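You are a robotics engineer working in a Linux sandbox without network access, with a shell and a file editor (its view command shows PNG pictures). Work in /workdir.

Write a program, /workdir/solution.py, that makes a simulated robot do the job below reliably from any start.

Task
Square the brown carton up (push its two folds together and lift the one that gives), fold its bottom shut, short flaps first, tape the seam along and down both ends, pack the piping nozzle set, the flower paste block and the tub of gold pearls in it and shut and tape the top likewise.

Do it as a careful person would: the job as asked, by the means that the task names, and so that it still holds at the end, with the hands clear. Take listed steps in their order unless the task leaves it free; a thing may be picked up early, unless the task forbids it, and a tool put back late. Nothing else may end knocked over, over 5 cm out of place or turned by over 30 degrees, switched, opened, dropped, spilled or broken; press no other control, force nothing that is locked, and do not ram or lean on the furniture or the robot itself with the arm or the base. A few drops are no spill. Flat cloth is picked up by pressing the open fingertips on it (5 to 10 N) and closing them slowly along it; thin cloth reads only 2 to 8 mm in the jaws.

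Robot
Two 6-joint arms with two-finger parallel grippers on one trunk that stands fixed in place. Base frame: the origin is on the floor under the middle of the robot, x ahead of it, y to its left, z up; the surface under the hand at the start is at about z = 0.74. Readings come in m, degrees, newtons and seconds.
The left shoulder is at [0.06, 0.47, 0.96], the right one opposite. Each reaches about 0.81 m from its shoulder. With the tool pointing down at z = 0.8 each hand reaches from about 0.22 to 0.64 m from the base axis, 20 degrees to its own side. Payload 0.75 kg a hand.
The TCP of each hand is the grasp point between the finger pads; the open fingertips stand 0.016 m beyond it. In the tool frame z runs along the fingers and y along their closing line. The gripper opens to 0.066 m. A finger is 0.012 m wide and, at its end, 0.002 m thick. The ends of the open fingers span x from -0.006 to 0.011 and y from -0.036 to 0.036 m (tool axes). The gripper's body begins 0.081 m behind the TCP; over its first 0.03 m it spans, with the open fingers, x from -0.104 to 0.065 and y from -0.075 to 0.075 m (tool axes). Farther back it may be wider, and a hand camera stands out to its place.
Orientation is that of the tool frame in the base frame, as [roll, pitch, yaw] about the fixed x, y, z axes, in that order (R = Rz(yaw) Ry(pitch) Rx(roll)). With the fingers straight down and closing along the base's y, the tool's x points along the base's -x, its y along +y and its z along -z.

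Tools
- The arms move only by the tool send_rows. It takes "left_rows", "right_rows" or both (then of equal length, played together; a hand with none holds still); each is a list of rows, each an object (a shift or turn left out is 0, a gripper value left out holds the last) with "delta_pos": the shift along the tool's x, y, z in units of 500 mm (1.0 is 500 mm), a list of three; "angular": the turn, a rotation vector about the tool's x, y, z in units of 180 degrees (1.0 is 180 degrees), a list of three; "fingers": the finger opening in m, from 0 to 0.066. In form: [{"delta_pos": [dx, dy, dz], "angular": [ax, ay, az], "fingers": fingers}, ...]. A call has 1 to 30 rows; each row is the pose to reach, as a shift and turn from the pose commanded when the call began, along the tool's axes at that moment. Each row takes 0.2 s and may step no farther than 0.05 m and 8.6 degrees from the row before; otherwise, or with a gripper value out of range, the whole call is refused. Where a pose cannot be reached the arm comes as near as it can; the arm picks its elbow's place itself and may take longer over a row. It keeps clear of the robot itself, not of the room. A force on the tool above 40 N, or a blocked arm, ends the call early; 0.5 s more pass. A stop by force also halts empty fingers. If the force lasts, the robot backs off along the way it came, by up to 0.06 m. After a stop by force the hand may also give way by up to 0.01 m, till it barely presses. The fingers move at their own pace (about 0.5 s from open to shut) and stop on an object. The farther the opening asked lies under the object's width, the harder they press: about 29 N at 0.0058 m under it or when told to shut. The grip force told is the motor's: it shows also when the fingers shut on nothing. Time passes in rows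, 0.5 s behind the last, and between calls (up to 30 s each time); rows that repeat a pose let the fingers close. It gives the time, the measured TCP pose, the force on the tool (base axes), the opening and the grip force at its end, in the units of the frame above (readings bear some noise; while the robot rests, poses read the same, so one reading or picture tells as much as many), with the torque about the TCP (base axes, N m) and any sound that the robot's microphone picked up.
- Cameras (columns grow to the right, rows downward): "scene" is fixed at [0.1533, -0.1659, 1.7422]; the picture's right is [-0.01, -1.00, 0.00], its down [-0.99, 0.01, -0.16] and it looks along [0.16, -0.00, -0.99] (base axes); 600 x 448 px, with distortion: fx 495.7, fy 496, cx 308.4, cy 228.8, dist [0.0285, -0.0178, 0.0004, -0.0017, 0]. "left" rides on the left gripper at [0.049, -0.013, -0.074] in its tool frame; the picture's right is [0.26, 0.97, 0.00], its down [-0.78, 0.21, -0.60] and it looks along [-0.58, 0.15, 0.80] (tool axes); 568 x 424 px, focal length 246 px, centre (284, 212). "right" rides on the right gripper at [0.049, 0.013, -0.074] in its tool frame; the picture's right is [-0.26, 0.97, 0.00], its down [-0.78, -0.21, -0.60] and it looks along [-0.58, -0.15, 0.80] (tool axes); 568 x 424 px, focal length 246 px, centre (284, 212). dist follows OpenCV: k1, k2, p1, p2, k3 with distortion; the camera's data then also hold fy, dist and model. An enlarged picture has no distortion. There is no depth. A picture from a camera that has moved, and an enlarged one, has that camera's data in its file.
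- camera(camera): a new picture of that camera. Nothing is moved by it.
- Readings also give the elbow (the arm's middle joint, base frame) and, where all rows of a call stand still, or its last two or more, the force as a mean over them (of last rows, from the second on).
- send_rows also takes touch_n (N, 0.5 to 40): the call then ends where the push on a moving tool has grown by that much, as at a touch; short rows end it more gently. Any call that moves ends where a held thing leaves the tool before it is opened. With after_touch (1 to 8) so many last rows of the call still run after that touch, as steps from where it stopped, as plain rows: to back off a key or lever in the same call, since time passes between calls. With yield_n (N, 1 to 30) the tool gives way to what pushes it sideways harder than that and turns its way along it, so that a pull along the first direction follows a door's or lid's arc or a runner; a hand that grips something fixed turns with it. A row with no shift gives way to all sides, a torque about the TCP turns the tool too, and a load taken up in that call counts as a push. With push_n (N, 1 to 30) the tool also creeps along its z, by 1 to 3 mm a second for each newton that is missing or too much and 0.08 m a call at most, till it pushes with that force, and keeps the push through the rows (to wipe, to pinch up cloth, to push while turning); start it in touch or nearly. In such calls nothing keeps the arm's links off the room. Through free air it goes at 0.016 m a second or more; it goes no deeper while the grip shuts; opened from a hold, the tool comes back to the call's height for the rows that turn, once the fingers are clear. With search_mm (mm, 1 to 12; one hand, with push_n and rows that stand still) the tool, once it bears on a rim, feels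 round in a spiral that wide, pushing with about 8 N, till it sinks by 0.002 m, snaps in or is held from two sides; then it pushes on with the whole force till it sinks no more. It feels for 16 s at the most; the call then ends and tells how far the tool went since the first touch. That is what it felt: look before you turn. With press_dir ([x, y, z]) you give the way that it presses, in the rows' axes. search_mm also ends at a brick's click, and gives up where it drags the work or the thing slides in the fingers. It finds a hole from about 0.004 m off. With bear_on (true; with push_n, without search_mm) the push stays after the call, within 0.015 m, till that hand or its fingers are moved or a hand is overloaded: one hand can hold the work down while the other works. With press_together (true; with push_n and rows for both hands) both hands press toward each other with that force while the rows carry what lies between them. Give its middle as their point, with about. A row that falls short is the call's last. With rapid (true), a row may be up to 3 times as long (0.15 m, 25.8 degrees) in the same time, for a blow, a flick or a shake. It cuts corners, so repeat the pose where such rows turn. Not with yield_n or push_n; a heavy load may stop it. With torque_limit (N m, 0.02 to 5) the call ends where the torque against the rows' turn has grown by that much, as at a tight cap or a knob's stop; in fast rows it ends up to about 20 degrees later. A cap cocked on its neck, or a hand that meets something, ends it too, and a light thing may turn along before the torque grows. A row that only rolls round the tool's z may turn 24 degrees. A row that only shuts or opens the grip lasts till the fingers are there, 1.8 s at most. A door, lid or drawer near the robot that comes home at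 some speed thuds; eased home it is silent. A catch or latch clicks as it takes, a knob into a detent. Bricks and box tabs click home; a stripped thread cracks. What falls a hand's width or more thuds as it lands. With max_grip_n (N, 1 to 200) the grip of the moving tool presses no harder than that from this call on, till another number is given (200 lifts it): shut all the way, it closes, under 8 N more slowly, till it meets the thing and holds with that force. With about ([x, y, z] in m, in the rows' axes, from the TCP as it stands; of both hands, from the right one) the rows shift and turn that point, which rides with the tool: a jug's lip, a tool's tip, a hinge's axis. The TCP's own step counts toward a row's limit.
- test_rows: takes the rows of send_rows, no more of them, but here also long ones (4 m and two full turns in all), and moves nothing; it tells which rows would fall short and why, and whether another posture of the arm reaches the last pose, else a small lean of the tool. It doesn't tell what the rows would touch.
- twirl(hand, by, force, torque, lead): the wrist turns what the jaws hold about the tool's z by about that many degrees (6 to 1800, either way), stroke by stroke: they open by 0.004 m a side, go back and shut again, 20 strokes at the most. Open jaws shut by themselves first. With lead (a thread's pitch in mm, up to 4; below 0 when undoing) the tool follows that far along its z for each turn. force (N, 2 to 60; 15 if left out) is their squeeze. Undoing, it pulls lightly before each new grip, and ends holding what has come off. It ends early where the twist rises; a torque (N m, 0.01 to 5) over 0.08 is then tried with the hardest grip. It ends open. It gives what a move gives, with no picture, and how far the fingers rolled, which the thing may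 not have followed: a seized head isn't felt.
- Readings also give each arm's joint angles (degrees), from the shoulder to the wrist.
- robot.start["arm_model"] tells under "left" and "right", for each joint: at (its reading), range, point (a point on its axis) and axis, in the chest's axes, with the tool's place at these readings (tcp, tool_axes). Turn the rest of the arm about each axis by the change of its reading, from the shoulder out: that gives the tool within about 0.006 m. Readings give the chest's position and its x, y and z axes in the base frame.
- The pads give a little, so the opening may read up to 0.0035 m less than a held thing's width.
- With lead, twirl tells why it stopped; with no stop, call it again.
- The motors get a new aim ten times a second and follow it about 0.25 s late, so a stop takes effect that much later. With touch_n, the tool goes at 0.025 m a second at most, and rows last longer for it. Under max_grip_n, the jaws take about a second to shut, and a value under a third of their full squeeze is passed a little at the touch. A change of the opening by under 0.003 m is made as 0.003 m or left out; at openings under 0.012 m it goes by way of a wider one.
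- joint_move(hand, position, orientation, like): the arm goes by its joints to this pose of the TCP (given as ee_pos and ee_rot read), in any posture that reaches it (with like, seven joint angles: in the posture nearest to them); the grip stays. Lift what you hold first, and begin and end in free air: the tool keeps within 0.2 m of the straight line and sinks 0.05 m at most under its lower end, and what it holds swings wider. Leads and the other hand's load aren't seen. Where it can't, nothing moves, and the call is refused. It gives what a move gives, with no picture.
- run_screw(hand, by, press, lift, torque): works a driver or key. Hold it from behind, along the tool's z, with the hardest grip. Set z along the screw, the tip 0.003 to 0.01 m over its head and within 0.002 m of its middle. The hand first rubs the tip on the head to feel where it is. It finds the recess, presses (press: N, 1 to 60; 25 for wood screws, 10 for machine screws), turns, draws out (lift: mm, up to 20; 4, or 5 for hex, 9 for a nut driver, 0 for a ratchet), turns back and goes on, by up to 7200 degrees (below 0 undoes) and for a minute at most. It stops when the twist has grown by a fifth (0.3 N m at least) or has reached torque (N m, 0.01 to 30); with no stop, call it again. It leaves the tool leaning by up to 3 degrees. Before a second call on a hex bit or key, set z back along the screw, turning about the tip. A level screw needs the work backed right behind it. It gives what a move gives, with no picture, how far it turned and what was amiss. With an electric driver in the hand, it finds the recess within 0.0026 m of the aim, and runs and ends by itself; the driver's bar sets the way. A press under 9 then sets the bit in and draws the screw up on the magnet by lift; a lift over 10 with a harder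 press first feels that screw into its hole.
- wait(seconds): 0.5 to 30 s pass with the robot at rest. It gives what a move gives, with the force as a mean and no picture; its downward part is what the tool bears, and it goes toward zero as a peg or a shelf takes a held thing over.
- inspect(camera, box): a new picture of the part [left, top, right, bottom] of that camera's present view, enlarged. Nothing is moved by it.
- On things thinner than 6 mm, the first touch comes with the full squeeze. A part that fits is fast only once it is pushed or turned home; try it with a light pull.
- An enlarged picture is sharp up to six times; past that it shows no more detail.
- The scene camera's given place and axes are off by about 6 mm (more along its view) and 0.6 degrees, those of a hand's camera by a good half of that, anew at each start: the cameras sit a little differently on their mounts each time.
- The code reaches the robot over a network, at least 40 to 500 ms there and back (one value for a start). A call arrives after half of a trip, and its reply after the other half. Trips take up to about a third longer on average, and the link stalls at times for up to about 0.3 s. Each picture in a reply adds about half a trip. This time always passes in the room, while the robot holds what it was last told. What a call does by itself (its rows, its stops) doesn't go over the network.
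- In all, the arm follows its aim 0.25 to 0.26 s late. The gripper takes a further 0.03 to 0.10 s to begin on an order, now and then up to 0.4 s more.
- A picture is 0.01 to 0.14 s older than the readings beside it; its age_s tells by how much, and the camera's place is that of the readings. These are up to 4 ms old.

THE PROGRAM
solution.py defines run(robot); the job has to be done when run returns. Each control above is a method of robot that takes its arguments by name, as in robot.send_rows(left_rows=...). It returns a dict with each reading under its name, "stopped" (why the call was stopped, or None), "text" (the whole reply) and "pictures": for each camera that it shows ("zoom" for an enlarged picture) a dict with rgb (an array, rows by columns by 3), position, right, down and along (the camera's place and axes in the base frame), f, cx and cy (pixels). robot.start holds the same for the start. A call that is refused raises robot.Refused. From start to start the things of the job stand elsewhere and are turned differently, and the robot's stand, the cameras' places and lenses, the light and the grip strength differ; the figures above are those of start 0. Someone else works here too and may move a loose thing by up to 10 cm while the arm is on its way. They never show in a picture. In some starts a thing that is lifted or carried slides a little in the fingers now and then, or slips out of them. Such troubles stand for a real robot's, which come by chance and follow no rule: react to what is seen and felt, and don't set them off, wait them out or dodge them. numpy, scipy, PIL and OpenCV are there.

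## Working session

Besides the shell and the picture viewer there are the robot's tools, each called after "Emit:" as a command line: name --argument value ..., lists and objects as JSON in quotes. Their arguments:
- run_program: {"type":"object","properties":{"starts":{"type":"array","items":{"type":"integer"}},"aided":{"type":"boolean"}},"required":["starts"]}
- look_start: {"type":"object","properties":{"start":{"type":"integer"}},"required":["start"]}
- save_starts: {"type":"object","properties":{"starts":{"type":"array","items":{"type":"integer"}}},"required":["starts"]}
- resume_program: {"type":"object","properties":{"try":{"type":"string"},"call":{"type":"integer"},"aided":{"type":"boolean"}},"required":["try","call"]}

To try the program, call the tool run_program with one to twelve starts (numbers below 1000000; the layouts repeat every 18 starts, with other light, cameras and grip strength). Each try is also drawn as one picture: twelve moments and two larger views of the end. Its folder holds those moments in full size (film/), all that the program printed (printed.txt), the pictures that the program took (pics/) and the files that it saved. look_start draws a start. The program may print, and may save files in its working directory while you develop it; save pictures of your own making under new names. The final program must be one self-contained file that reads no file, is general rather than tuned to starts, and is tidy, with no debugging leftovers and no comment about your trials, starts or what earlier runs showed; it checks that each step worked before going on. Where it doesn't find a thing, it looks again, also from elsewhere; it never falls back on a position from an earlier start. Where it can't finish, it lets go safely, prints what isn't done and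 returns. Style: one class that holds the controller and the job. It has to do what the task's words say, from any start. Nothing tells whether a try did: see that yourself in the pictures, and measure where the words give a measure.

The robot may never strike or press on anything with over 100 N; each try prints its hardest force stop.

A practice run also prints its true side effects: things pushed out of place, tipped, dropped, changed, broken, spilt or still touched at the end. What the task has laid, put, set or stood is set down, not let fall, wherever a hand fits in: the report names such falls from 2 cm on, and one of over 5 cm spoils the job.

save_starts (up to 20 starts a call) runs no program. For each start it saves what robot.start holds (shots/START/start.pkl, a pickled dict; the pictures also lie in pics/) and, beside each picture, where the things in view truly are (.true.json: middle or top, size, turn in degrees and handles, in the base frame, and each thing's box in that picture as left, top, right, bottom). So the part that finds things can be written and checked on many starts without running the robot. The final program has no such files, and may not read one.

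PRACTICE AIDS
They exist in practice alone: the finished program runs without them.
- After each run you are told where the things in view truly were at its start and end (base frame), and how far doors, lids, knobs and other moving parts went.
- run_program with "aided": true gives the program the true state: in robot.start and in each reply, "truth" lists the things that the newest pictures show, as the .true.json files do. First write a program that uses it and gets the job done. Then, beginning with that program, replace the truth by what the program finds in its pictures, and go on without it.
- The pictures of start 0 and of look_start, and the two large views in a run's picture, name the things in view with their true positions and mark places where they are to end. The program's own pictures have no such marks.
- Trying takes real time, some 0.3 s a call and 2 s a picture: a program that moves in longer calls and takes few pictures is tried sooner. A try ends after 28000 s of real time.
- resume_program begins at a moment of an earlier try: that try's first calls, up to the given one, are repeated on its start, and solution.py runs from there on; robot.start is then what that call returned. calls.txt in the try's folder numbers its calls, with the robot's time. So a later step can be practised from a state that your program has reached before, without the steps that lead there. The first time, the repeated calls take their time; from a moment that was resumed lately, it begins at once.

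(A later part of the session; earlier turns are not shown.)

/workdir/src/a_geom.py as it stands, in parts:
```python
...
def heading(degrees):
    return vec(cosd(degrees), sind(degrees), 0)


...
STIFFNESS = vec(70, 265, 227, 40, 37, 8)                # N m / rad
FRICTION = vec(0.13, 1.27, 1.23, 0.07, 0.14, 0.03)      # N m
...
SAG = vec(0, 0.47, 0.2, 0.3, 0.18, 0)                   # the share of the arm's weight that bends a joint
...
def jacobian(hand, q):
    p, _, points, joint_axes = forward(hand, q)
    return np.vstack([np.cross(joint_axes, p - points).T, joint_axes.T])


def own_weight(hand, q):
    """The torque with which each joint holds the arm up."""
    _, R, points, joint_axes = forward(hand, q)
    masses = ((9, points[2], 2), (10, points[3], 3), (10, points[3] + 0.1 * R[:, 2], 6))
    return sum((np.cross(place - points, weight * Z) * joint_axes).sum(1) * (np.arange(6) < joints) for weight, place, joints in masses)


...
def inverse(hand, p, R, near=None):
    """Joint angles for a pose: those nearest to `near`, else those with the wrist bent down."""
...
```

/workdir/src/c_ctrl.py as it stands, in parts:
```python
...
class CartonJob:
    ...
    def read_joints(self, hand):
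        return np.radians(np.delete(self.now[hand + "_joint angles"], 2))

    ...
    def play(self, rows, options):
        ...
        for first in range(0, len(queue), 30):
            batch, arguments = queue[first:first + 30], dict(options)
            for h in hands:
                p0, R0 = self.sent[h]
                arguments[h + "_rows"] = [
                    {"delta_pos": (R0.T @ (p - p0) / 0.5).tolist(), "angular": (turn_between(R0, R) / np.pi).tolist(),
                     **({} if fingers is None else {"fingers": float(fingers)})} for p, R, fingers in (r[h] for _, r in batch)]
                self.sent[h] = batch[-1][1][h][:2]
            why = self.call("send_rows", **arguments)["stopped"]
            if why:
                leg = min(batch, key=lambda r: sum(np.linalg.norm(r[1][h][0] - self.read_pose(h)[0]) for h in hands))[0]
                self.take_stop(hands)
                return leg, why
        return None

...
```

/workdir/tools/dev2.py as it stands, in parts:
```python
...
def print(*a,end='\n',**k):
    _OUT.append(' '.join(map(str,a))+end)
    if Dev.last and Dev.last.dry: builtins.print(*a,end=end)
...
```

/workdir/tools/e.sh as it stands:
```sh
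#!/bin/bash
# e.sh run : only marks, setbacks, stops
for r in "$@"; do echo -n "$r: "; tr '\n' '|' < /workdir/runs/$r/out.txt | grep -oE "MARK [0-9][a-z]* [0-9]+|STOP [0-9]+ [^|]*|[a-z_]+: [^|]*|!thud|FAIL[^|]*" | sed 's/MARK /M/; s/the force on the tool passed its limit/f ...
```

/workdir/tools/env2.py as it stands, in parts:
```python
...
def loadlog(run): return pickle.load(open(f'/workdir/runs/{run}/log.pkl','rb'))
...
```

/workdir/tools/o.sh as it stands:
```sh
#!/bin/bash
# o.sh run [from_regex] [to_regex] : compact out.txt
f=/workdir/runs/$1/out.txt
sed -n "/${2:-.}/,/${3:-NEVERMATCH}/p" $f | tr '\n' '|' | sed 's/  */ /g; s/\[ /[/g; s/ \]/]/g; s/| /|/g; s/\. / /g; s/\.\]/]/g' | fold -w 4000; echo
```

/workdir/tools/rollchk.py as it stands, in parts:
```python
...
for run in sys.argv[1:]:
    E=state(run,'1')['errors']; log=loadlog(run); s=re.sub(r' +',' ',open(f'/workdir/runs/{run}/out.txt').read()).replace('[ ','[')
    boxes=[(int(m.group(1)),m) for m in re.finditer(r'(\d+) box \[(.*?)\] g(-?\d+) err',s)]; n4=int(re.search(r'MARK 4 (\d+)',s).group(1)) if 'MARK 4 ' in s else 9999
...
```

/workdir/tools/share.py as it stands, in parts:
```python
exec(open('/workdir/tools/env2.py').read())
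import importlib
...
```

Emit:
run_program --starts '[0,2,5,7]' --aided true

```text
start 0: the program ran to its end; ended at 1285 s after 625 calls; force stops 0; side effects: kit carton back top is still touched; kit carton front top is still touched; picture: runs/059_start0/film.png
truly, at the start (base frame, m): brown carton middle [0.32, -0.15, 0.742], turned -90.0 degrees; piping nozzle set middle [0.276, 0.102, 0.76], turned 77.0 degrees; brown carton inside top [0.275, -0.15, 0.818], turned -90.0 degrees; flower paste block middle [0.35, 0.075, 0.757], turned -90.0 degrees; tub of gold pearls middle [0.445, 0.055, 0.772], turned -90.0 degrees; brown carton left wall middle [0.32, -0.12, 0.748], turned to 2.0 degrees (shut 90.0, open 0.0); brown carton left top flap middle [0.405, -0.12, 0.748], turned to 0.0 degrees (shut 90.0, open 0.0); brown carton left bottom flap middle [0.235, -0.12, 0.748], turned to 0.0 degrees (shut 90.0, open 0.0); brown carton back top flap middle [0.409, -0.3, 0.751], turned to 0.0 degrees (shut 90.0, open 0.0); brown carton front top flap middle [0.409, -0.15, 0.742], turned to 0.0 degrees (shut 90.0, open 0.0); brown carton back wall middle [0.32, -0.3, 0.751], turned to 178.0 degrees (shut 90.0, open 0.0); brown carton front bottom flap middle [0.231, -0.15, 0.742], turned to 0.0 degrees (shut 90.0, open 0.0); brown carton back bottom flap middle [0.231, -0.3, 0.751], turned to 0.0 degrees (shut 90.0, open 0.0); carton leaflet middle [0.64, -0.225, 0.873], turned -90.0 degrees; red tape gun middle [0.345, -0.545, 0.769], turned 10.0 degrees
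truly, at the end (base frame, m): brown carton middle [0.257, -0.116, 0.792], turned 118.0 degrees; piping nozzle set middle [0.283, -0.034, 0.767], turned 25.0 degrees; flower paste block middle [0.368, -0.104, 0.764], turned -148.0 degrees; tub of gold pearls middle [0.339, -0.065, 0.775], turned 177.0 degrees; brown carton front top flap middle [0.273, -0.107, 0.877], turned to 28.2 degrees (shut 90.0, open 0.0); brown carton back top flap middle [0.393, -0.04, 0.881], turned to -2.3 degrees (shut 90.0, open 0.0); brown carton right top flap middle [0.292, -0.017, 0.845], turned to 81.6 degrees (shut 90.0, open 0.0); brown carton back wall middle [0.391, -0.041, 0.792], turned to 91.2 degrees (shut 90.0, open 0.0); brown carton left top flap middle [0.356, -0.14, 0.842], turned to 85.8 degrees (shut 90.0, open 0.0); brown carton right wall middle [0.274, 0.016, 0.792], turned to 88.7 degrees (shut 90.0, open 0.0); brown carton front bottom flap middle [0.29, -0.098, 0.742], turned to 89.9 degrees (shut 90.0, open 0.0); brown carton back bottom flap middle [0.357, -0.059, 0.742], turned to 90.0 degrees (shut 90.0, open 0.0); brown carton right bottom flap middle [0.292, -0.018, 0.745], turned to 89.7 degrees (shut 90.0, open 0.0); brown carton left wall middle [0.374, -0.173, 0.792], turned to 88.8 degrees (shut 90.0, open 0.0); brown carton left bottom flap middle [0.356, -0.139, 0.745], turned to 89.7 degrees (shut 90.0, open 0.0); carton leaflet middle [0.64, -0.225, 0.873], turned -90.0 degrees
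truly, parts that move: brown carton left wall turns from 90 (shut) to 0 (open) degrees: 2 at the start, 2 to 135.1 on the way, 88.8 at the end; brown carton left top flap turns from 90 (shut) to 0 (open) degrees: 0 at the start, 0 to 138.8 on the way, 85.8 at the end; brown carton left bottom flap turns from 90 (shut) to 0 (open) degrees: 0 at the start, -0.1 to 154.8 on the way, 89.7 at the end; brown carton back top flap turns from 90 (shut) to 0 (open) degrees: 0 at the start, -28.8 to 5.4 on the way, -2.3 at the end; brown carton front top flap turns from 90 (shut) to 0 (open) degrees: 0 at the start, -28 to 28.2 on the way, 28.2 at the end; brown carton back wall turns from 90 (shut) to 0 (open) degrees: 178 at the start, 45 to 178 on the way, 91.2 at the end; brown carton front bottom flap turns from 90 (shut) to 0 (open) degrees: 0 at the start, -2.4 to 90.4 on the way, 89.9 at the end; brown carton back bottom flap turns from 90 (shut) to 0 (open) degrees: 0 at the start, -26.2 to 90.4 on the way, 90 at the end
FAIL Setback('the front flap does not go down') ['seal_top:1897', 'seal:1780', 'attempt:1059', 'shut:1549', 'fold_long:1516']

start 2: the program ran to its end; ended at 706 s after 335 calls; force stops 0; side effects: kit carton back bottom is still touched; kit carton front bottom is still touched; kit gun is still touched; picture: runs/059_start2/film.png
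truly, at the start (base frame, m): brown carton middle [0.411, -0.183, 0.742], turned -121.0 degrees; piping nozzle set middle [0.297, 0.088, 0.76], turned -96.0 degrees; brown carton inside top [0.372, -0.161, 0.818], turned -121.0 degrees; flower paste block middle [0.41, 0.108, 0.757], turned 78.0 degrees; tub of gold pearls middle [0.509, 0.083, 0.772], turned -73.0 degrees; brown carton back wall middle [0.334, -0.312, 0.751], turned to 178.0 degrees (shut 90.0, open 0.0); brown carton left wall middle [0.426, -0.157, 0.748], turned to 2.0 degrees (shut 90.0, open 0.0); brown carton back top flap middle [0.41, -0.358, 0.751], turned to 0.0 degrees (shut 90.0, open 0.0); brown carton front top flap middle [0.487, -0.229, 0.742], turned to 0.0 degrees (shut 90.0, open 0.0); brown carton left top flap middle [0.499, -0.201, 0.748], turned to 0.0 degrees (shut 90.0, open 0.0); brown carton back bottom flap middle [0.258, -0.267, 0.751], turned to 0.0 degrees (shut 90.0, open 0.0); brown carton front bottom flap middle [0.334, -0.138, 0.742], turned to 0.0 degrees (shut 90.0, open 0.0); brown carton left bottom flap middle [0.353, -0.114, 0.748], turned to 0.0 degrees (shut 90.0, open 0.0); carton leaflet middle [0.704, -0.187, 0.873], turned -99.0 degrees; red tape gun middle [0.406, -0.515, 0.769], turned 4.0 degrees
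truly, at the end (base frame, m): brown carton middle [0.311, -0.146, 0.866], turned -31.0 degrees; piping nozzle set middle [0.423, 0.349, 0.76], turned -90.0 degrees; brown carton inside top [0.351, -0.08, 0.911], turned -31.0 degrees; flower paste block middle [0.512, 0.349, 0.757], turned 89.0 degrees; tub of gold pearls middle [0.504, 0.252, 0.772], turned -67.0 degrees; brown carton left bottom flap middle [0.29, -0.041, 0.913], turned to 90.1 degrees (shut 90.0, open 0.0); red tape gun middle [0.534, -0.211, 0.992], turned 140.0 degrees; brown carton left wall middle [0.257, -0.023, 0.866], turned to 92.4 degrees (shut 90.0, open 0.0); brown carton back bottom flap middle [0.365, -0.044, 0.917], turned to 90.3 degrees (shut 90.0, open 0.0); brown carton front bottom flap middle [0.331, -0.113, 0.917], turned to 90.3 degrees (shut 90.0, open 0.0); brown carton back wall middle [0.385, -0.011, 0.866], turned to 87.6 degrees (shut 90.0, open 0.0); brown carton right bottom flap middle [0.44, -0.134, 0.951], turned to -0.2 degrees (shut 90.0, open 0.0); brown carton left top flap middle [0.257, -0.023, 0.781], turned to -0.0 degrees (shut 90.0, open 0.0); brown carton back top flap middle [0.385, -0.011, 0.778], turned to -0.1 degrees (shut 90.0, open 0.0); brown carton front top flap middle [0.312, -0.145, 0.778], turned to 1.9 degrees (shut 90.0, open 0.0); brown carton right wall middle [0.44, -0.134, 0.866], turned to 92.4 degrees (shut 90.0, open 0.0)
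truly, parts that move: brown carton back wall turns from 90 (shut) to 0 (open) degrees: 178 at the start, 45 to 178 on the way, 87.6 at the end; brown carton left wall turns from 90 (shut) to 0 (open) degrees: 2 at the start, 2 to 135 on the way, 92.4 at the end; brown carton back top flap turns from 90 (shut) to 0 (open) degrees: 0 at the start, -0.5 to 8.5 on the way, -0.1 at the end; brown carton front top flap turns from 90 (shut) to 0 (open) degrees: 0 at the start, -0.7 to 9.3 on the way, 1.9 at the end; brown carton left top flap turns from 90 (shut) to 0 (open) degrees: 0 at the start, 0 to 0 on the way, -0 at the end; brown carton back bottom flap turns from 90 (shut) to 0 (open) degrees: 0 at the start, -23.5 to 90.3 on the way, 90.3 at the end; brown carton front bottom flap turns from 90 (shut) to 0 (open) degrees: 0 at the start, -3.2 to 90.3 on the way, 90.3 at the end; brown carton left bottom flap turns from 90 (shut) to 0 (open) degrees: 0 at the start, -0.3 to 138.9 on the way, 90.1 at the end
FAIL Setback('the hand meets nothing where it should') ['tape_seam:1774', 'run_tape:1698', 'touch:1687', 'feel:2014', 'feel:1019']

start 5: the program ran to its end; ended at 655 s after 334 calls; force stops 1, the hardest at 47 N; side effects: kit carton back bottom is still touched; kit carton front bottom is still touched; kit gun is still touched; picture: runs/059_start5/film.png
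truly, at the start (base frame, m): brown carton middle [0.32, -0.05, 0.742], turned -90.0 degrees; piping nozzle set middle [0.23, 0.166, 0.76], turned -111.0 degrees; brown carton inside top [0.275, -0.05, 0.818], turned -90.0 degrees; flower paste block middle [0.336, 0.212, 0.757], turned -60.0 degrees; tub of gold pearls middle [0.445, 0.155, 0.772], turned -90.0 degrees; brown carton left wall middle [0.32, -0.02, 0.748], turned to 2.0 degrees (shut 90.0, open 0.0); brown carton left bottom flap middle [0.235, -0.02, 0.748], turned to 0.0 degrees (shut 90.0, open 0.0); brown carton front bottom flap middle [0.231, -0.05, 0.742], turned to 0.0 degrees (shut 90.0, open 0.0); brown carton back wall middle [0.32, -0.2, 0.751], turned to 178.0 degrees (shut 90.0, open 0.0); brown carton left top flap middle [0.405, -0.02, 0.748], turned to 0.0 degrees (shut 90.0, open 0.0); brown carton back bottom flap middle [0.231, -0.2, 0.751], turned to 0.0 degrees (shut 90.0, open 0.0); brown carton front top flap middle [0.409, -0.05, 0.742], turned to 0.0 degrees (shut 90.0, open 0.0); brown carton back top flap middle [0.409, -0.2, 0.751], turned to 0.0 degrees (shut 90.0, open 0.0); carton leaflet middle [0.64, -0.125, 0.873], turned -90.0 degrees
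truly, at the end (base frame, m): piping nozzle set middle [0.419, 0.344, 0.76], turned -87.0 degrees; brown carton inside top [0.33, -0.106, 0.911], turned -26.0 degrees; flower paste block middle [0.509, 0.348, 0.757], turned -88.0 degrees; tub of gold pearls middle [0.5, 0.253, 0.772], turned -88.0 degrees; brown carton left bottom flap middle [0.266, -0.073, 0.911], turned to 92.6 degrees (shut 90.0, open 0.0); brown carton back bottom flap middle [0.341, -0.068, 0.918], turned to 88.2 degrees (shut 90.0, open 0.0); red tape gun middle [0.522, -0.224, 0.974], turned 143.0 degrees; brown carton left wall middle [0.231, -0.058, 0.866], turned to 92.4 degrees (shut 90.0, open 0.0); brown carton front bottom flap middle [0.313, -0.14, 0.917], turned to 90.6 degrees (shut 90.0, open 0.0); brown carton back wall middle [0.358, -0.034, 0.866], turned to 87.6 degrees (shut 90.0, open 0.0); brown carton right bottom flap middle [0.423, -0.151, 0.951], turned to 0.6 degrees (shut 90.0, open 0.0); brown carton left top flap middle [0.231, -0.058, 0.781], turned to -0.0 degrees (shut 90.0, open 0.0); brown carton back top flap middle [0.357, -0.034, 0.778], turned to 0.7 degrees (shut 90.0, open 0.0); brown carton right wall middle [0.423, -0.15, 0.866], turned to 92.4 degrees (shut 90.0, open 0.0); brown carton front top flap middle [0.297, -0.174, 0.778], turned to 1.8 degrees (shut 90.0, open 0.0); carton leaflet middle [0.64, -0.125, 0.873], turned -90.0 degrees
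truly, parts that move: brown carton left wall turns from 90 (shut) to 0 (open) degrees: 2 at the start, 2 to 135 on the way, 92.4 at the end; brown carton left bottom flap turns from 90 (shut) to 0 (open) degrees: 0 at the start, -1.4 to 143.2 on the way, 92.6 at the end; brown carton front bottom flap turns from 90 (shut) to 0 (open) degrees: 0 at the start, -5.1 to 90.6 on the way, 90.6 at the end; brown carton back wall turns from 90 (shut) to 0 (open) degrees: 178 at the start, 45 to 178 on the way, 87.6 at the end; brown carton left top flap turns from 90 (shut) to 0 (open) degrees: 0 at the start, 0 to 0 on the way, -0 at the end; brown carton back bottom flap turns from 90 (shut) to 0 (open) degrees: 0 at the start, -14.6 to 89.6 on the way, 88.2 at the end; brown carton front top flap turns from 90 (shut) to 0 (open) degrees: 0 at the start, -0.1 to 7.8 on the way, 1.8 at the end; brown carton back top flap turns from 90 (shut) to 0 (open) degrees: 0 at the start, -0.8 to 11.6 on the way, 0.7 at the end
FAIL Setback('the hand meets nothing where it should') ['tape_seam:1774', 'run_tape:1698', 'touch:1687', 'feel:2014', 'feel:1019']

start 7: the program ran to its end; ended at 1202 s after 640 calls; force stops 0; side effects: kit carton is still touched; kit carton back top is still touched; kit carton front top is still touched; picture: runs/059_start7/film.png
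truly, at the start (base frame, m): piping nozzle set middle [0.406, 0.011, 0.76], turned 168.0 degrees; brown carton inside top [0.471, -0.192, 0.818], turned -124.0 degrees; flower paste block middle [0.519, 0.045, 0.757], turned -83.0 degrees; tub of gold pearls middle [0.6, 0.086, 0.772], turned -97.0 degrees; brown carton back wall middle [0.423, -0.341, 0.751], turned to 178.0 degrees (shut 90.0, open 0.0); brown carton back bottom flap middle [0.349, -0.291, 0.751], turned to 0.0 degrees (shut 90.0, open 0.0); brown carton back top flap middle [0.496, -0.391, 0.751], turned to 0.0 degrees (shut 90.0, open 0.0); brown carton front bottom flap middle [0.434, -0.167, 0.742], turned to 0.0 degrees (shut 90.0, open 0.0); brown carton left bottom flap middle [0.454, -0.144, 0.748], turned to 0.0 degrees (shut 90.0, open 0.0); brown carton left wall middle [0.524, -0.192, 0.748], turned to 2.0 degrees (shut 90.0, open 0.0); brown carton front top flap middle [0.581, -0.267, 0.742], turned to 0.0 degrees (shut 90.0, open 0.0); brown carton left top flap middle [0.594, -0.24, 0.748], turned to 0.0 degrees (shut 90.0, open 0.0); red tape gun middle [0.502, -0.554, 0.769], turned 14.0 degrees; carton leaflet middle [0.795, -0.191, 0.873], turned -79.0 degrees
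truly, at the end (base frame, m): brown carton middle [0.32, -0.12, 0.792], turned 139.0 degrees; piping nozzle set middle [0.332, -0.021, 0.767], turned -123.0 degrees; brown carton inside top [0.37, -0.062, 0.748], turned 139.0 degrees; flower paste block middle [0.428, -0.076, 0.764], turned -128.0 degrees; tub of gold pearls middle [0.396, -0.028, 0.776], turned -166.0 degrees; brown carton front top flap middle [0.345, -0.091, 0.844], turned to 89.1 degrees (shut 90.0, open 0.0); brown carton right top flap middle [0.318, -0.015, 0.84], turned to 89.6 degrees (shut 90.0, open 0.0); brown carton back top flap middle [0.409, -0.012, 0.879], turned to 20.9 degrees (shut 90.0, open 0.0); brown carton left top flap middle [0.42, -0.107, 0.839], turned to 89.7 degrees (shut 90.0, open 0.0); brown carton front bottom flap middle [0.345, -0.091, 0.742], turned to 89.8 degrees (shut 90.0, open 0.0); brown carton right wall middle [0.289, 0.01, 0.793], turned to 88.6 degrees (shut 90.0, open 0.0); brown carton left wall middle [0.449, -0.131, 0.793], turned to 88.6 degrees (shut 90.0, open 0.0); brown carton back wall middle [0.418, -0.002, 0.793], turned to 91.4 degrees (shut 90.0, open 0.0); brown carton left bottom flap middle [0.42, -0.106, 0.746], turned to 89.7 degrees (shut 90.0, open 0.0); brown carton back bottom flap middle [0.393, -0.03, 0.742], turned to 89.9 degrees (shut 90.0, open 0.0); brown carton right bottom flap middle [0.318, -0.015, 0.746], turned to 89.7 degrees (shut 90.0, open 0.0)
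truly, parts that move: brown carton back wall turns from 90 (shut) to 0 (open) degrees: 178 at the start, 45 to 178 on the way, 91.4 at the end; brown carton back bottom flap turns from 90 (shut) to 0 (open) degrees: 0 at the start, -24.3 to 90.3 on the way, 89.9 at the end; brown carton back top flap turns from 90 (shut) to 0 (open) degrees: 0 at the start, -27.4 to 20.9 on the way, 20.9 at the end; brown carton front bottom flap turns from 90 (shut) to 0 (open) degrees: 0 at the start, -4.8 to 90.3 on the way, 89.8 at the end; brown carton left bottom flap turns from 90 (shut) to 0 (open) degrees: 0 at the start, 0 to 143.8 on the way, 89.7 at the end; brown carton left wall turns from 90 (shut) to 0 (open) degrees: 2 at the start, 2 to 135 on the way, 88.6 at the end; brown carton front top flap turns from 90 (shut) to 0 (open) degrees: 0 at the start, -27.8 to 89.1 on the way, 89.1 at the end; brown carton left top flap turns from 90 (shut) to 0 (open) degrees: 0 at the start, 0 to 138.9 on the way, 89.7 at the end
FAIL Setback('the back flap does not go down') ['seal_top:1897', 'seal:1780', 'attempt:1059', 'shut:1549', 'fold_long:1522']
```

```bash
cd /workdir && tools/e.sh 059_start0 059_start2 059_start5 059_start7; tools/o.sh 059_start2 "MARK 2 " "MARK 2shut"; tools/o.sh 059_start7 "MARK 5 " | head -c 3500
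```

```text
059_start0: M1 78|M1tube 122|M2 132|M2shut 223|M3 321|M4 342|M5 399|shut: the front flap does not go down|shut: the front flap does not go down|!thud|shut: the front flap does not go down|shut: the front flap does not go down|FAIL Setback('the front flap does not go down') ['seal_top:1897', 'seal:1780', '|
059_start2: park: the piping nozzle set is not in the jaws|M1 91|M1tube 136|M2 146|M2shut 226|tape_seam: the hand meets nothing where it should|tape_seam: the hand meets nothing where it should|tape_seam: the hand meets nothing where it should|FAIL Setback('the hand meets nothing where it should') ['tape_seam:1774', 'run_t|
059_start5: M1 78|STOP 92 row 3 (right hand): force |square_up: (right hand): force at 47 N |M1tube 131|M2 141|M2shut 224|tape_seam: the hand meets nothing where it should|tape_seam: the hand meets nothing where it should|tape_seam: the hand meets nothing where it should|FAIL Setback('the hand meets nothing where it should') ['tape_seam:1774', 'run_t|
059_start7: M1 70|M1tube 114|M2 124|M2shut 215|M3 315|M4 337|M5 395|shut: the front flap does not go down|!thud|shut: the front flap does not go down|shut: the front flap does not go down|shut: the back flap does not go down|FAIL Setback('the back flap does not go down') ['seal_top:1897', 'seal:1780', 'a|
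MARK 2 146 t323|148 box [337 -79] g47 err [-1 0 0] -0.5 sh89/88 [1 0 11 1] s0.84 BB-6|150 conf [0 0 0] 0.84 0.82|158 box [336 -77] g46 err [-1 0 0] -0.8 sh90/89 [0 21 11 1] s0.90 BB-6 LB21|160 conf [0 0 0] 0.89 0.89|164 box [335 -78] g45 err [-1 0 0] -0.7 sh90/89 [0 20 11 2] s0.82 BB-6 LB21|18/r59/d0/l3 31/r60/d0/l6 44/r60/d-1/l7 56/r59/d-1/l9 68/r58/d-2/l12 85/r54/d-2/l11 103/r49/d-2/l14 113/r51/d3/l19 122/r51/d5/l20 127/r51/d8/l22 144/r51/d8/l10 149/r50/d6/l11 152/r47/d5/l14 182 box [332 -78] g45 err [0 -1 -1] -0.7 sh93/92 [1 92 12 2] s0.89 BB-7 LB84|184 conf [0 0 0] 0.88 0.88|190 box [334 -76] g45 err [0 1 -1] -0.0 sh92/92 [0 92 12 2] s0.93 BB9 LB84|-3/r58/d0/l5 0/r58/d0/l18 -0/r59/d0/l34 198 box [325 -84] g40 err [-2 -1 -16] -1.1 sh88/87 [1 92 12 -3] s0.72 BB10 LB84|-2/r60/d0/l2 7/r59/d-7/l2 12/r57/d-13/l4 20/r57/d-16/l4 33/r58/d-14/l4 48/r54/d-7/l5 62/r51/d-4/l6 75/r51/d-2/l13 89/r51/d-1/l15 89/r50/d-3/l20 -2/r49/d0/l10 3/r47/d-0/l19 9/r46/d0/l28 11/r45/d-0/l38 25/r46/d0/l40 38/r46/d-0/l35 47/r45/d-0/l32 56/r45/d-0/l27 66/r44/d-0/l21 81/r44/d1/l13 91/r44/d1/l17 225 box [388 -136] g60 err [40 -55 -1] 4.3 sh88/92 [90 90 92 90] s0.76 BB89 FB90 FT3 LB90|MARK 2shut 226 t501|
MARK 5 395 t694|397 box [355 50] g49 err [-4 3 2] 0.8 sh89/91 [-4 9 -12 0] s0.90 BB90 BT-13 FB90 FT-14 LB90 RB90|399 conf [0 0 0] 0.79 0.68|407 box [353 -73] g48 err [-1 3 2] 0.7 sh88/91 [-1 1 -2 1] s0.82 BB90 BT-3 FB90 LB90 RB90|409 conf [0 0 0] 0.66 0.67|413 box [354 -73] g48 err [-1 2 2] 0.5 sh88/91 [-1 5 -2 1] s0.71 BB90 BT-3 FB90 LB90 RB90|-1/r60/d-1/l4 14/r59/d-1/l6 29/r62/d-0/l8 43/r60/d-0/l12 57/r60/d-0/l13 73/r59/d-0/l12 88/r55/d-0/l9 102/r51/d0/l12 120/r48/d0/l9 135/r48/d0/l5 137/r47/d4/l11 138/r45/d10/l17 139/r46/d10/l24 431 box [343 -63] g50 err [-3 3 2] 0.8 sh88/91 [-1 84 -2 0] s0.92 BB90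 BT-3 FB90 LB90 RB90 RT80|433 conf [0 0 1] 0.88 0.83|439 box [344 -65] g50 err [-1 2 2] 0.7 sh89/91 [0 84 0 1] s0.78 BB90 FB90 LB90 RB90 RT80|-2/r59/d1/l3 7/r59/d1/l10 13/r59/d1/l20 29/r61/d0/l19 46/r63/d0/l13 62/r61/d0/l7 78/r59/d0/l4 95/r57/d0/l4 109/r53/d0/l9 123/r50/d0/l11 136/r48/d1/l14 145/r46/d1/l19 145/r45/d1/l26 147/r46/d1/l32 458 box [348 -64] g52 err [-2 3 2] 0.6 sh89/91 [-2 84 -1 89] s0.84 BB90 FB90 LB90 LT84 RB90 RT80|-5/r58/d0/l3 5/r57/d-4/l7 10/r57/d-11/l8 19/r58/d-14/l7 27/r58/d-15/l5 30/r58/d-16/l12 shut: the front flap does not go down|!thud 471 box [321 -111] g35 err [0 1 1] 0.3 sh91/89 [8 70 -2 70] s0.95 BB90 BT-3 FB90 FT5 LB90 LT83 RT79|473 conf [0 -1 0] 0.87 0.94|477 box [325 -106] g35 err [3 6 2] 0.4 sh89/89 [8 70 3 70] s0.71 BB90 BT-3 FB90 FT8 LB90 LT83 RB90 RT79|68/r58/d0/l2 84/r56/d-0/l2 98/r52/d-0/l5 115/r49/d-0/l7 129/r46/d0/l6 135/r45/d4/l9 135/r46/d7/l16 137/r44/d9/l23 490 box [318 -101] g38 err [2 9 2] 0.7 sh87/89 [8 83 3 70] s0.70 BB90 BT-3 FB90 FT8 LB90 LT83 RB90 RT80|492 conf [-2 -5 3] 0.57 0.73|498 box [314 -106] g37 err [-2 2 1] 0.9 sh91/89 [8 83 3 70] s0.92 BB90 FB90 FT6 LB90 LT83 RB90 RT80|71/r59/d0/l3 87/r55/d0/l2 101/r53/d0/l2 116/r51/d0/l4 129/r49/d0/l8 146/r45/d0/l8 146/r45/d0/l13 147/r45/d0/l19 147/r46/d0/l26 512 box [314 -107] g37 err [-2 3 1] 0.9 sh91/89 [7 83 3 89] s0.90 BB90 FB90 FT6 LB90 LT84 RB90 RT80|6/r59/d0/l1 19/r58/d-2/l3 24/r56/d-12/l5 28/r57/d-14/l14 30/r57/d-16/l24 shut: the front flap does not go down|524 box [347 -85] g37 err [-2 3 1] 0.6 sh91/89 [9 70 -1 70] s0.95 BB90 FT7 LB90 LT84 RB90 RT80|526 conf [0 0 0] 0.96 0.96|530 box [346 -84] g38 err [-3 4 1] 0.8 sh89/89 [9 70 -1 70] s0.91 BB90 FB90 FT9 LB90 LT84 RB90 RT80|69/r58/d0/l2 85/r57/d0/l1 99/r53/d0/l4 114/r47/d0/l7 128/r46/d1/l8 135/r46/d2/l11 135/r46/d5/l18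 135/r46/d12/l23 543 box [339 -79] g40 err [-4 4 1] 0.8 sh88/89 [9 82 -1 70] s0.94 BB90 FB90 FT8 LB90 LT84 RB90 RT80|545 conf [2 -3 2] 0.67 0.84|551 box [340 -82] g39 err [-2 3 1] 0.5 sh91/89 [8 82 0 70] s0.90 BB90 FB90 FT7 LB90 LT84 RB90 RT80|71/r58/d0/l4 86/r55/d1/l2 101/r55/d1/l2 114/r50/d0/l5 129/r50/d0/l9 143/r45/d0/l11 146/r44/d0/l15 147/r44/d0/l21 146/r45/d0/l27 565 box [341 -82] g40 err [-2 3 1] 0.7 sh91/89 [8 82 0 89] s0.96 BB90 FB90 FT7 LB90 LT84 RB90 RT80|5/r58/d0/l3 16/r58/d-3/l6 24/r58/d-10/l4 27/r58/d-15/l13 30/r58/d-15/l23 shut: the front flap does not go down|577 box [369 -60] g37 err [-1 3 1] 0.4 sh91/89 [9 70 -1 70] s0.94 FB90 FT8 LB90 LT84 RB90 RT80|579 conf [0 0 0] 0.97 1.00|583 box [368 -60] g37 err [-2 4 1] 0.6 sh90/89 [9 70 -1 70] s0.96 BB90 FB90 FT8 LB90 LT84 RB90 RT80|69/r57/d0/l2 84/r55/d0/l1 98/r52/d-1/l4 113/r49/d-1/l7 127/r47/d0/l5 135/r47/d3/l7 137/r46/d5/l15 138/r45/d11/l20 138/r45/d12/l27 597 box [359 -53] g40 err [-3 4 1] 0.8 sh89/89 [9 84 -2 70] s0.93 BB90 FB90 FT8 LB90 LT84 RB90 RT80|599 conf [1 -2 1] 0.83 0.82|605 box [360 -54] g40 err [-3
```

```bash
cd /workdir && cat > tools/frontf.py <<'E'
exec(open('/workdir/tools/env2.py').read())
import re
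def est(h,l,E):
    q=np.radians(np.delete(l[3][h+'_joint angles'],2)); qc=inverse(h,*l[2][h],q); J=jacobian(h,q); tau=(qc-q)*STIFFNESS-SAG*own_weight(h,q)
    return np.linalg.lstsq(J[:3].T/np.sqrt(FRICTION+.3)[:,None],tau/np.sqrt(FRICTION+.3),rcond=None)[0]
for run in sys.argv[1:]:
    s=open(f'/workdir/runs/{run}/out.txt').read(); L={l[0]:l for l in loadlog(run) if l[1]=='send_rows'}
    for m in re.finditer(r'(\d+) box \[.*\] g(\d+) .* s\d\.\d\d ([^\n]*)\n((?:-?\d+/r\d+/d-?\d+/l\d+ )+)',s):
        st=m.group(4).split(); d=[int(x.split('/')[2][1:]) for x in st]; a=[int(x.split('/')[0]) for x in st]
        if max(a)>100 or min(d)>-6: continue
        n=int(m.group(1))+2; v=np.cross(heading(int(m.group(2))+90),Z)
        print(run[:3],run[9:],n,re.sub(r'\w+90 ?','',m.group(3)),end=': ')
        for k,x in enumerate(a[:11]):
            if k and x<a[k-1]-20 or n+k not in L: break
            F=est('right',L[n+k],0); print('%d(%d,%d|%d)'%(x,F@v,-F[2],np.linalg.norm(L[n+k][3]['right_contact_force'])),end=' ')
        print()
E
python3 -W ignore tools/frontf.py 056_start10 058_start0 058_start3 058_start13 058_start8 059_start0 059_start7 059_start5
```

```text
056 10 194 BB-10 LB77 RB95: 1(6,3|5) 10(8,4|8) 21(8,5|11) 32(8,7|13) 43(9,11|9) 61(6,9|7) 78(5,11|8) 91(4,13|10) 
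056 10 474 BT-6 LT84 RT80: -9(6,6|5) 0(8,7|10) 10(10,8|13) 22(10,8|16) 30(15,14|24) 43(10,13|11) 60(8,10|11) 78(6,9|9) 90(3,13|9) 
058 0 196 BB-9 LB86 RB89: -4(4,1|6) 8(5,3|9) 18(8,5|11) 30(8,6|10) 45(8,6|10) 60(8,6|10) 74(5,10|6) 90(4,10|6) 
058 0 466 BT-5 FT-3 LT84 RT80: -4(6,4|5) 6(7,4|10) 14(9,6|10) 24(10,8|18) 31(14,14|25) 42(13,14|10) 64(10,8|10) 78(6,11|6) 92(4,11|8) 
058 3 198 BB-11 LB88 RB89: -15(4,2|6) -4(6,3|8) 4(6,3|12) 12(8,3|11) 22(8,4|13) 36(9,4|14) 56(7,4|10) 72(4,9|5) 72(7,23|25) 
058 3 473 BT-3 FT-3 LT84 RT80: -4(7,6|6) 11(7,6|8) 23(8,7|11) 29(13,14|22) 35(18,23|31) 53(8,12|10) 71(9,11|10) 86(8,11|9) 94(3,10|6) 
058 13 192 BB-7 LB85 RB91: -6(5,3|5) 5(6,4|8) 14(7,5|10) 25(6,5|11) 39(8,5|11) 54(8,6|11) 70(8,6|10) 85(5,9|8) 92(4,10|6) 
058 13 473 FT-3 LT84 RT80: -5(5,3|7) 1(7,4|12) 10(7,4|11) 18(9,6|17) 28(10,8|23) 35(15,16|33) 63(4,4|10) 76(1,10|6) 
058 8 201 BB-10 LB83 RB93: -10(6,1|6) 1(5,2|7) 7(7,2|10) 13(9,3|13) 22(10,4|13) 41(8,2|12) 56(7,4|11) 71(4,9|6) 85(3,11|10) 90(5,14|14) 
059 0 197 BB-9 LB94 RB87: -6(7,3|4) 9(8,4|9) 18(7,4|11) 29(8,6|11) 43(5,8|8) 57(5,10|8) 75(6,7|9) 88(4,10|9) 93(3,10|8) 
059 0 464 BT-5 FT-3 LT84 RT80: -3(7,6|7) 5(8,7|12) 17(10,9|14) 29(13,14|22) 33(18,27|29) 
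059 0 518 BT-4 FT14 LT84 RT80: 15(7,7|7) 24(10,12|12) 28(17,22|27) 
059 0 569 BT-4 FT14 LT84 RT80: 15(5,7|6) 23(9,11|13) 26(14,20|21) 30(17,30|30) 
059 0 622 BT-4 FT13 LT84 RT80: 15(5,4|6) 23(10,12|13) 27(15,21|23) 30(18,33|28) 
059 7 187 BB-9 LB87 RB88: -6(5,2|6) 4(4,2|7) 11(6,3|11) 22(5,2|12) 33(6,5|10) 46(7,12|8) 61(5,12|9) 76(5,12|9) 93(3,11|9) 
059 7 460 LT84 RT80: -5(4,2|5) 5(7,3|9) 10(8,4|12) 19(9,5|14) 27(14,12|19) 30(19,23|30) 
059 7 514 FT6 LT84 RT80: 6(4,4|5) 19(4,3|9) 24(7,9|12) 28(14,20|23) 30(19,35|33) 
059 7 567 FT7 LT84 RT80: 5(8,5|4) 16(10,6|9) 24(10,9|14) 27(17,21|23) 30(20,34|30) 
059 7 621 FT8 LT84 RT80: 6(7,6|5) 18(10,7|12) 25(14,13|16) 28(19,22|25) 45(6,14|9) 56(7,14|9) 71(9,12|11) 86(4,11|9) 91(4,12|10) 
059 5 197 BB7 LB86: -7(6,4|4) 4(6,4|6) 10(7,4|11) 18(9,6|13) 30(9,7|12) 43(5,11|9) 58(4,11|9) 70(4,13|11) 83(4,14|12) 90(3,15|14) 
```

```bash
cd /workdir && wc -l src/*.py && cat src/g_flaps.py
```

```text
   200 src/a_geom.py
   105 src/b_things.py
   237 src/b_vision.py
    72 src/b_w_calib.py
   205 src/b_x_match.py
   265 src/c_ctrl.py
    96 src/d_survey.py
    97 src/e_items.py
   139 src/f_square.py
   135 src/g_flaps.py
   231 src/h_tape.py
    71 src/i_turn.py
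    63 src/j_job.py
     4 src/z_run.py
  1920 total

    # ------------------------------------------------------------ the flaps

    def check_pinch(self, hand):
        self.check_grip(hand, 0.0008, 0.012, "the flap")

    def pinch_pose(self, box, pinch, angle, radius=0.056, fingers=None):
        """A hand astride a flap that stands at this angle."""
        out, side = box.hinge(pinch.flap)[1], box.v if pinch.flap == LEFT else box.u
        R = axes((out * sind(angle) - Z * cosd(angle)) * cosd(pinch.lean) - side * sind(pinch.lean), np.sign(pinch.lean) * side)
        return Goal(box.on_flap(pinch.flap, angle, radius, pinch.along + (radius - 0.056) * tand(pinch.lean)), R, fingers)

    def pinch(self, *pinches):
        def hands(radius, fingers):
            return {pinch.hand: self.pinch_pose(self.box, pinch, self.box.flaps[pinch.flap], radius, fingers) for pinch in pinches}

        self.go(**hands(0.135, 0.062), by_joints=True)
        self.confirm_carton()
        self.go(**hands(0.056, None), step=0.02)
        self.move(**hands(0.056, 0.0), rest=3)
        for pinch in pinches:
            self.check_pinch(pinch.hand)

    def let_go(self, *hands):
        """Opens pinches and draws the hands off the flaps."""
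        self.move(**{h: self.want[h]._replace(fingers=0.045) for h in hands}, rest=3)
        self.go(**{h: shifted(self.want[h], -0.075 * self.want[h].R[:, 2]) for h in hands}, step=0.025)

    def view_carton(self, *hands):
        """Takes these hands out of the view, each to its own side of the carton, and finds the carton anew."""
        self.go(**{h: Goal(vec(0.26 if h == "left" else 0.34, self.box.centre[1] + 0.29 * SIDE[h], 1.07), axes(-Z, -X - SIDE[h] * Y))
                   for h in hands}, by_joints=True)
        self.box = self.find_carton(self.box)
        return self.box

    def start_fold(self):
        """Bends the left short flap in by a pinch, which keeps the limp tube from shearing."""
        box = self.view_carton(*HANDS)
        self.pinch(BEND_LEFT)
        self.go(right=[self.pinch_pose(box, BEND_LEFT, angle) for angle in (15, 30, 45, 55)], step=0.012, turn=5, rest=2)
        self.go(right=[self.pinch_pose(box, BEND_LEFT, angle) for angle in (40, 22)], step=0.015)
        self.let_go("right")
        self.box = box.folded(LEFT, 22)

    def press_flap(self, hand, box, flap, end, finger):
        """Pushes a flap down as fast as it follows, while the other hand keeps the carton in its place.
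        finger(angle, off) is the pushing hand's goal. Returns the carton and the angle reached."""
        holder = "left" if hand == "right" else "right"
        (hinge, out), held, angle = box.hinge(flap), self.pose(holder)[0], box.flaps[flap]
        self.go(**{hand: [finger(angle, 0.02), finger(angle, 0.006)]}, step=0.015)
        angles, stance, brace = [], self.want[holder], ZERO
        while True:
            drift, lead = level(self.pose(holder)[0] - held), self.want[hand].p - self.pose(hand)[0]
            arm = self.tip(hand) - hinge - drift
            radius = max(0.01, np.hypot(arm @ out, arm[2]))
            angles.append(90 + wrap(np.degrees(np.arctan2(-arm @ out, arm[2]) + np.arcsin(0.0045 / radius)) - 90))
            self.trace(angles[-1], radius, drift @ out, lead)
            stalled = np.linalg.norm(lead) > 0.02 and angles[-1] < max(angles[:-2], default=-90) + 4
            if angles[-1] > end - 1 or stalled or np.linalg.norm(self.now[hand + "_contact_force"]) > 26 or len(angles) > 20:
                return box._replace(centre=box.centre + drift), angles[-1]
            aim = min(angles[-1] + 16, end + 3)
            fade = np.clip(cosd(aim) / cosd(angles[-1]), 0, 1) if 25 < angles[-1] < 80 else 1
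            lead, brace = lead - (1 - fade) * level(lead), fade * (brace - 0.5 * drift)
            self.go(**{hand: shifted(finger(aim, 0.0045), 0.5 * drift + lead * min(1.0, 0.045 / (np.linalg.norm(lead) + 1e-9))),
                       holder: shifted(stance, brace)}, step=0.012)

    def fold_short(self, flap):
        """While the other hand holds a long flap, pokes a short flap well past shut, so that it stays down."""
        hand, holder = ("left", "right") if flap == LEFT else ("right", "left")
        box = self.view_carton(hand)
        s, out, holding = -SIDE[hand], box.hinge(flap)[1], self.want[holder]

        def poke(angle, off):
            radius, along, tilt, lean = (np.interp(angle, (30, 75, 115, 150), column) for column in (
                (0.06, 0.058, 0.048, 0.043), (0.048, 0.04, 0.025, 0.025), (18, 20, 10, -3), (32, 18, 14, 14)))
            R = axes(-Z - out * tand(tilt) + s * box.v * tand(lean), -s * box.v)
            return tip_goal(box.on_flap(flap, angle, radius, s * along, off), R, 0.0)

        self.go(**{hand: shifted(poke(box.flaps[flap], 0.03), 0.04 * Z)}, by_joints=True)
        angle = self.press_flap(hand, box, flap, 152, poke)[1]
        self.box = box.folded(flap, 0.62 * angle - 2)
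        self.call("wait", seconds=15)
        self.go(**{hand: [poke(angle - 30, 0.0045), poke(80, 0.006), shifted(poke(80, 0.006), 0.08 * Z)], holder: holding}, step=0.02)
        self.check_pinch(holder)

    def fold_long(self):
        """The right hand pushes the front flap down and holds it, the left the back flap; it stays astride the seam."""
        def pusher(flap, R, radii, alongs):
            """The finger draws back as the flap goes down, so that the other one passes outside the wall."""
            finger = TIP + 0.0335 * Y * np.sign(R[:, 1] @ box.v)
            return lambda angle, off: tip_goal(
                box.on_flap(flap, angle, np.interp(angle, (25, 55), radii), np.interp(angle, (35, 80), alongs), off), R, OPEN, at=finger)

        box = self.view_carton("right")
        front = pusher(FRONT, axes(-Z + box.v * tand(17) + box.u * tand(12), box.u), (0.06, 0.05), (0.025, -0.02))
        self.go(right=shifted(front(box.flaps[FRONT], 0.03), 0.05 * Z), by_joints=True)
        box, angle = self.press_flap("right", box, FRONT, 90, front)
        if angle < 80:
            self.box = box._replace(flaps=(max(0.0, 0.6 * angle - 9), 70, 0, 70))
            raise Setback("the front flap does not go down")
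        self.go(right=shifted(self.want["right"], 0.008 * box.v))
        self.grip("left", OPEN)
        box, angle = self.press_flap("left", box, BACK, 90, pusher(BACK, axes(-Z - box.u * tand(30), box.u), (0.047, 0.047), (0.05, 0.05)))
        if angle < 80:
            self.box = box._replace(flaps=(49, 85, max(0.0, 0.6 * angle - 9), 85))
            raise Setback("the back flap does not go down")
        self.go(right=[shifted(Goal(*self.pose("right")), by) for by in (0.05 * Z - 0.01 * box.v, 0.12 * (Z - box.u) - 0.05 * box.v)])
        self.box = box._replace(flaps=(90,) * 4)

    def press_shut(self):
        """Brings the left hand down astride the seam, on long flaps that have been folded before."""
        hold = self.hold_down(self.box, False)
        self.go(left=shifted(hold._replace(force=ZERO), 0.08 * Z), by_joints=True)
        self.go(left=[shifted(hold._replace(force=ZERO), 0.015 * Z), hold], step=0.01, rest=1)
        self.expect(self.pose("left")[0][2] < hold.p[2] + 0.012, "the long flaps do not go down")
        self.box = self.box._replace(flaps=(90,) * 4)

    def shut(self):
        """Folds the upper flaps in, the short ones first; the left hand stays on them."""
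        self.view_carton(*HANDS)
        if min(self.box.flaps) > 30:
            return self.press_shut()
        left_open = self.box.flaps[LEFT] < 75
        if left_open:
            self.pinch(HOLD_FRONT)
            self.fold_short(LEFT)
            self.view_carton("left")
        self.pinch(HOLD_BACK)
        if left_open:
            self.let_go("right")
        if self.box.flaps[RIGHT] < 75:
            self.fold_short(RIGHT)
        self.fold_long()
        self.view_carton("right")
        self.go(left=self.hold_down(self.box, False)._replace(p=self.pose("left")[0]), step=0.01)
```

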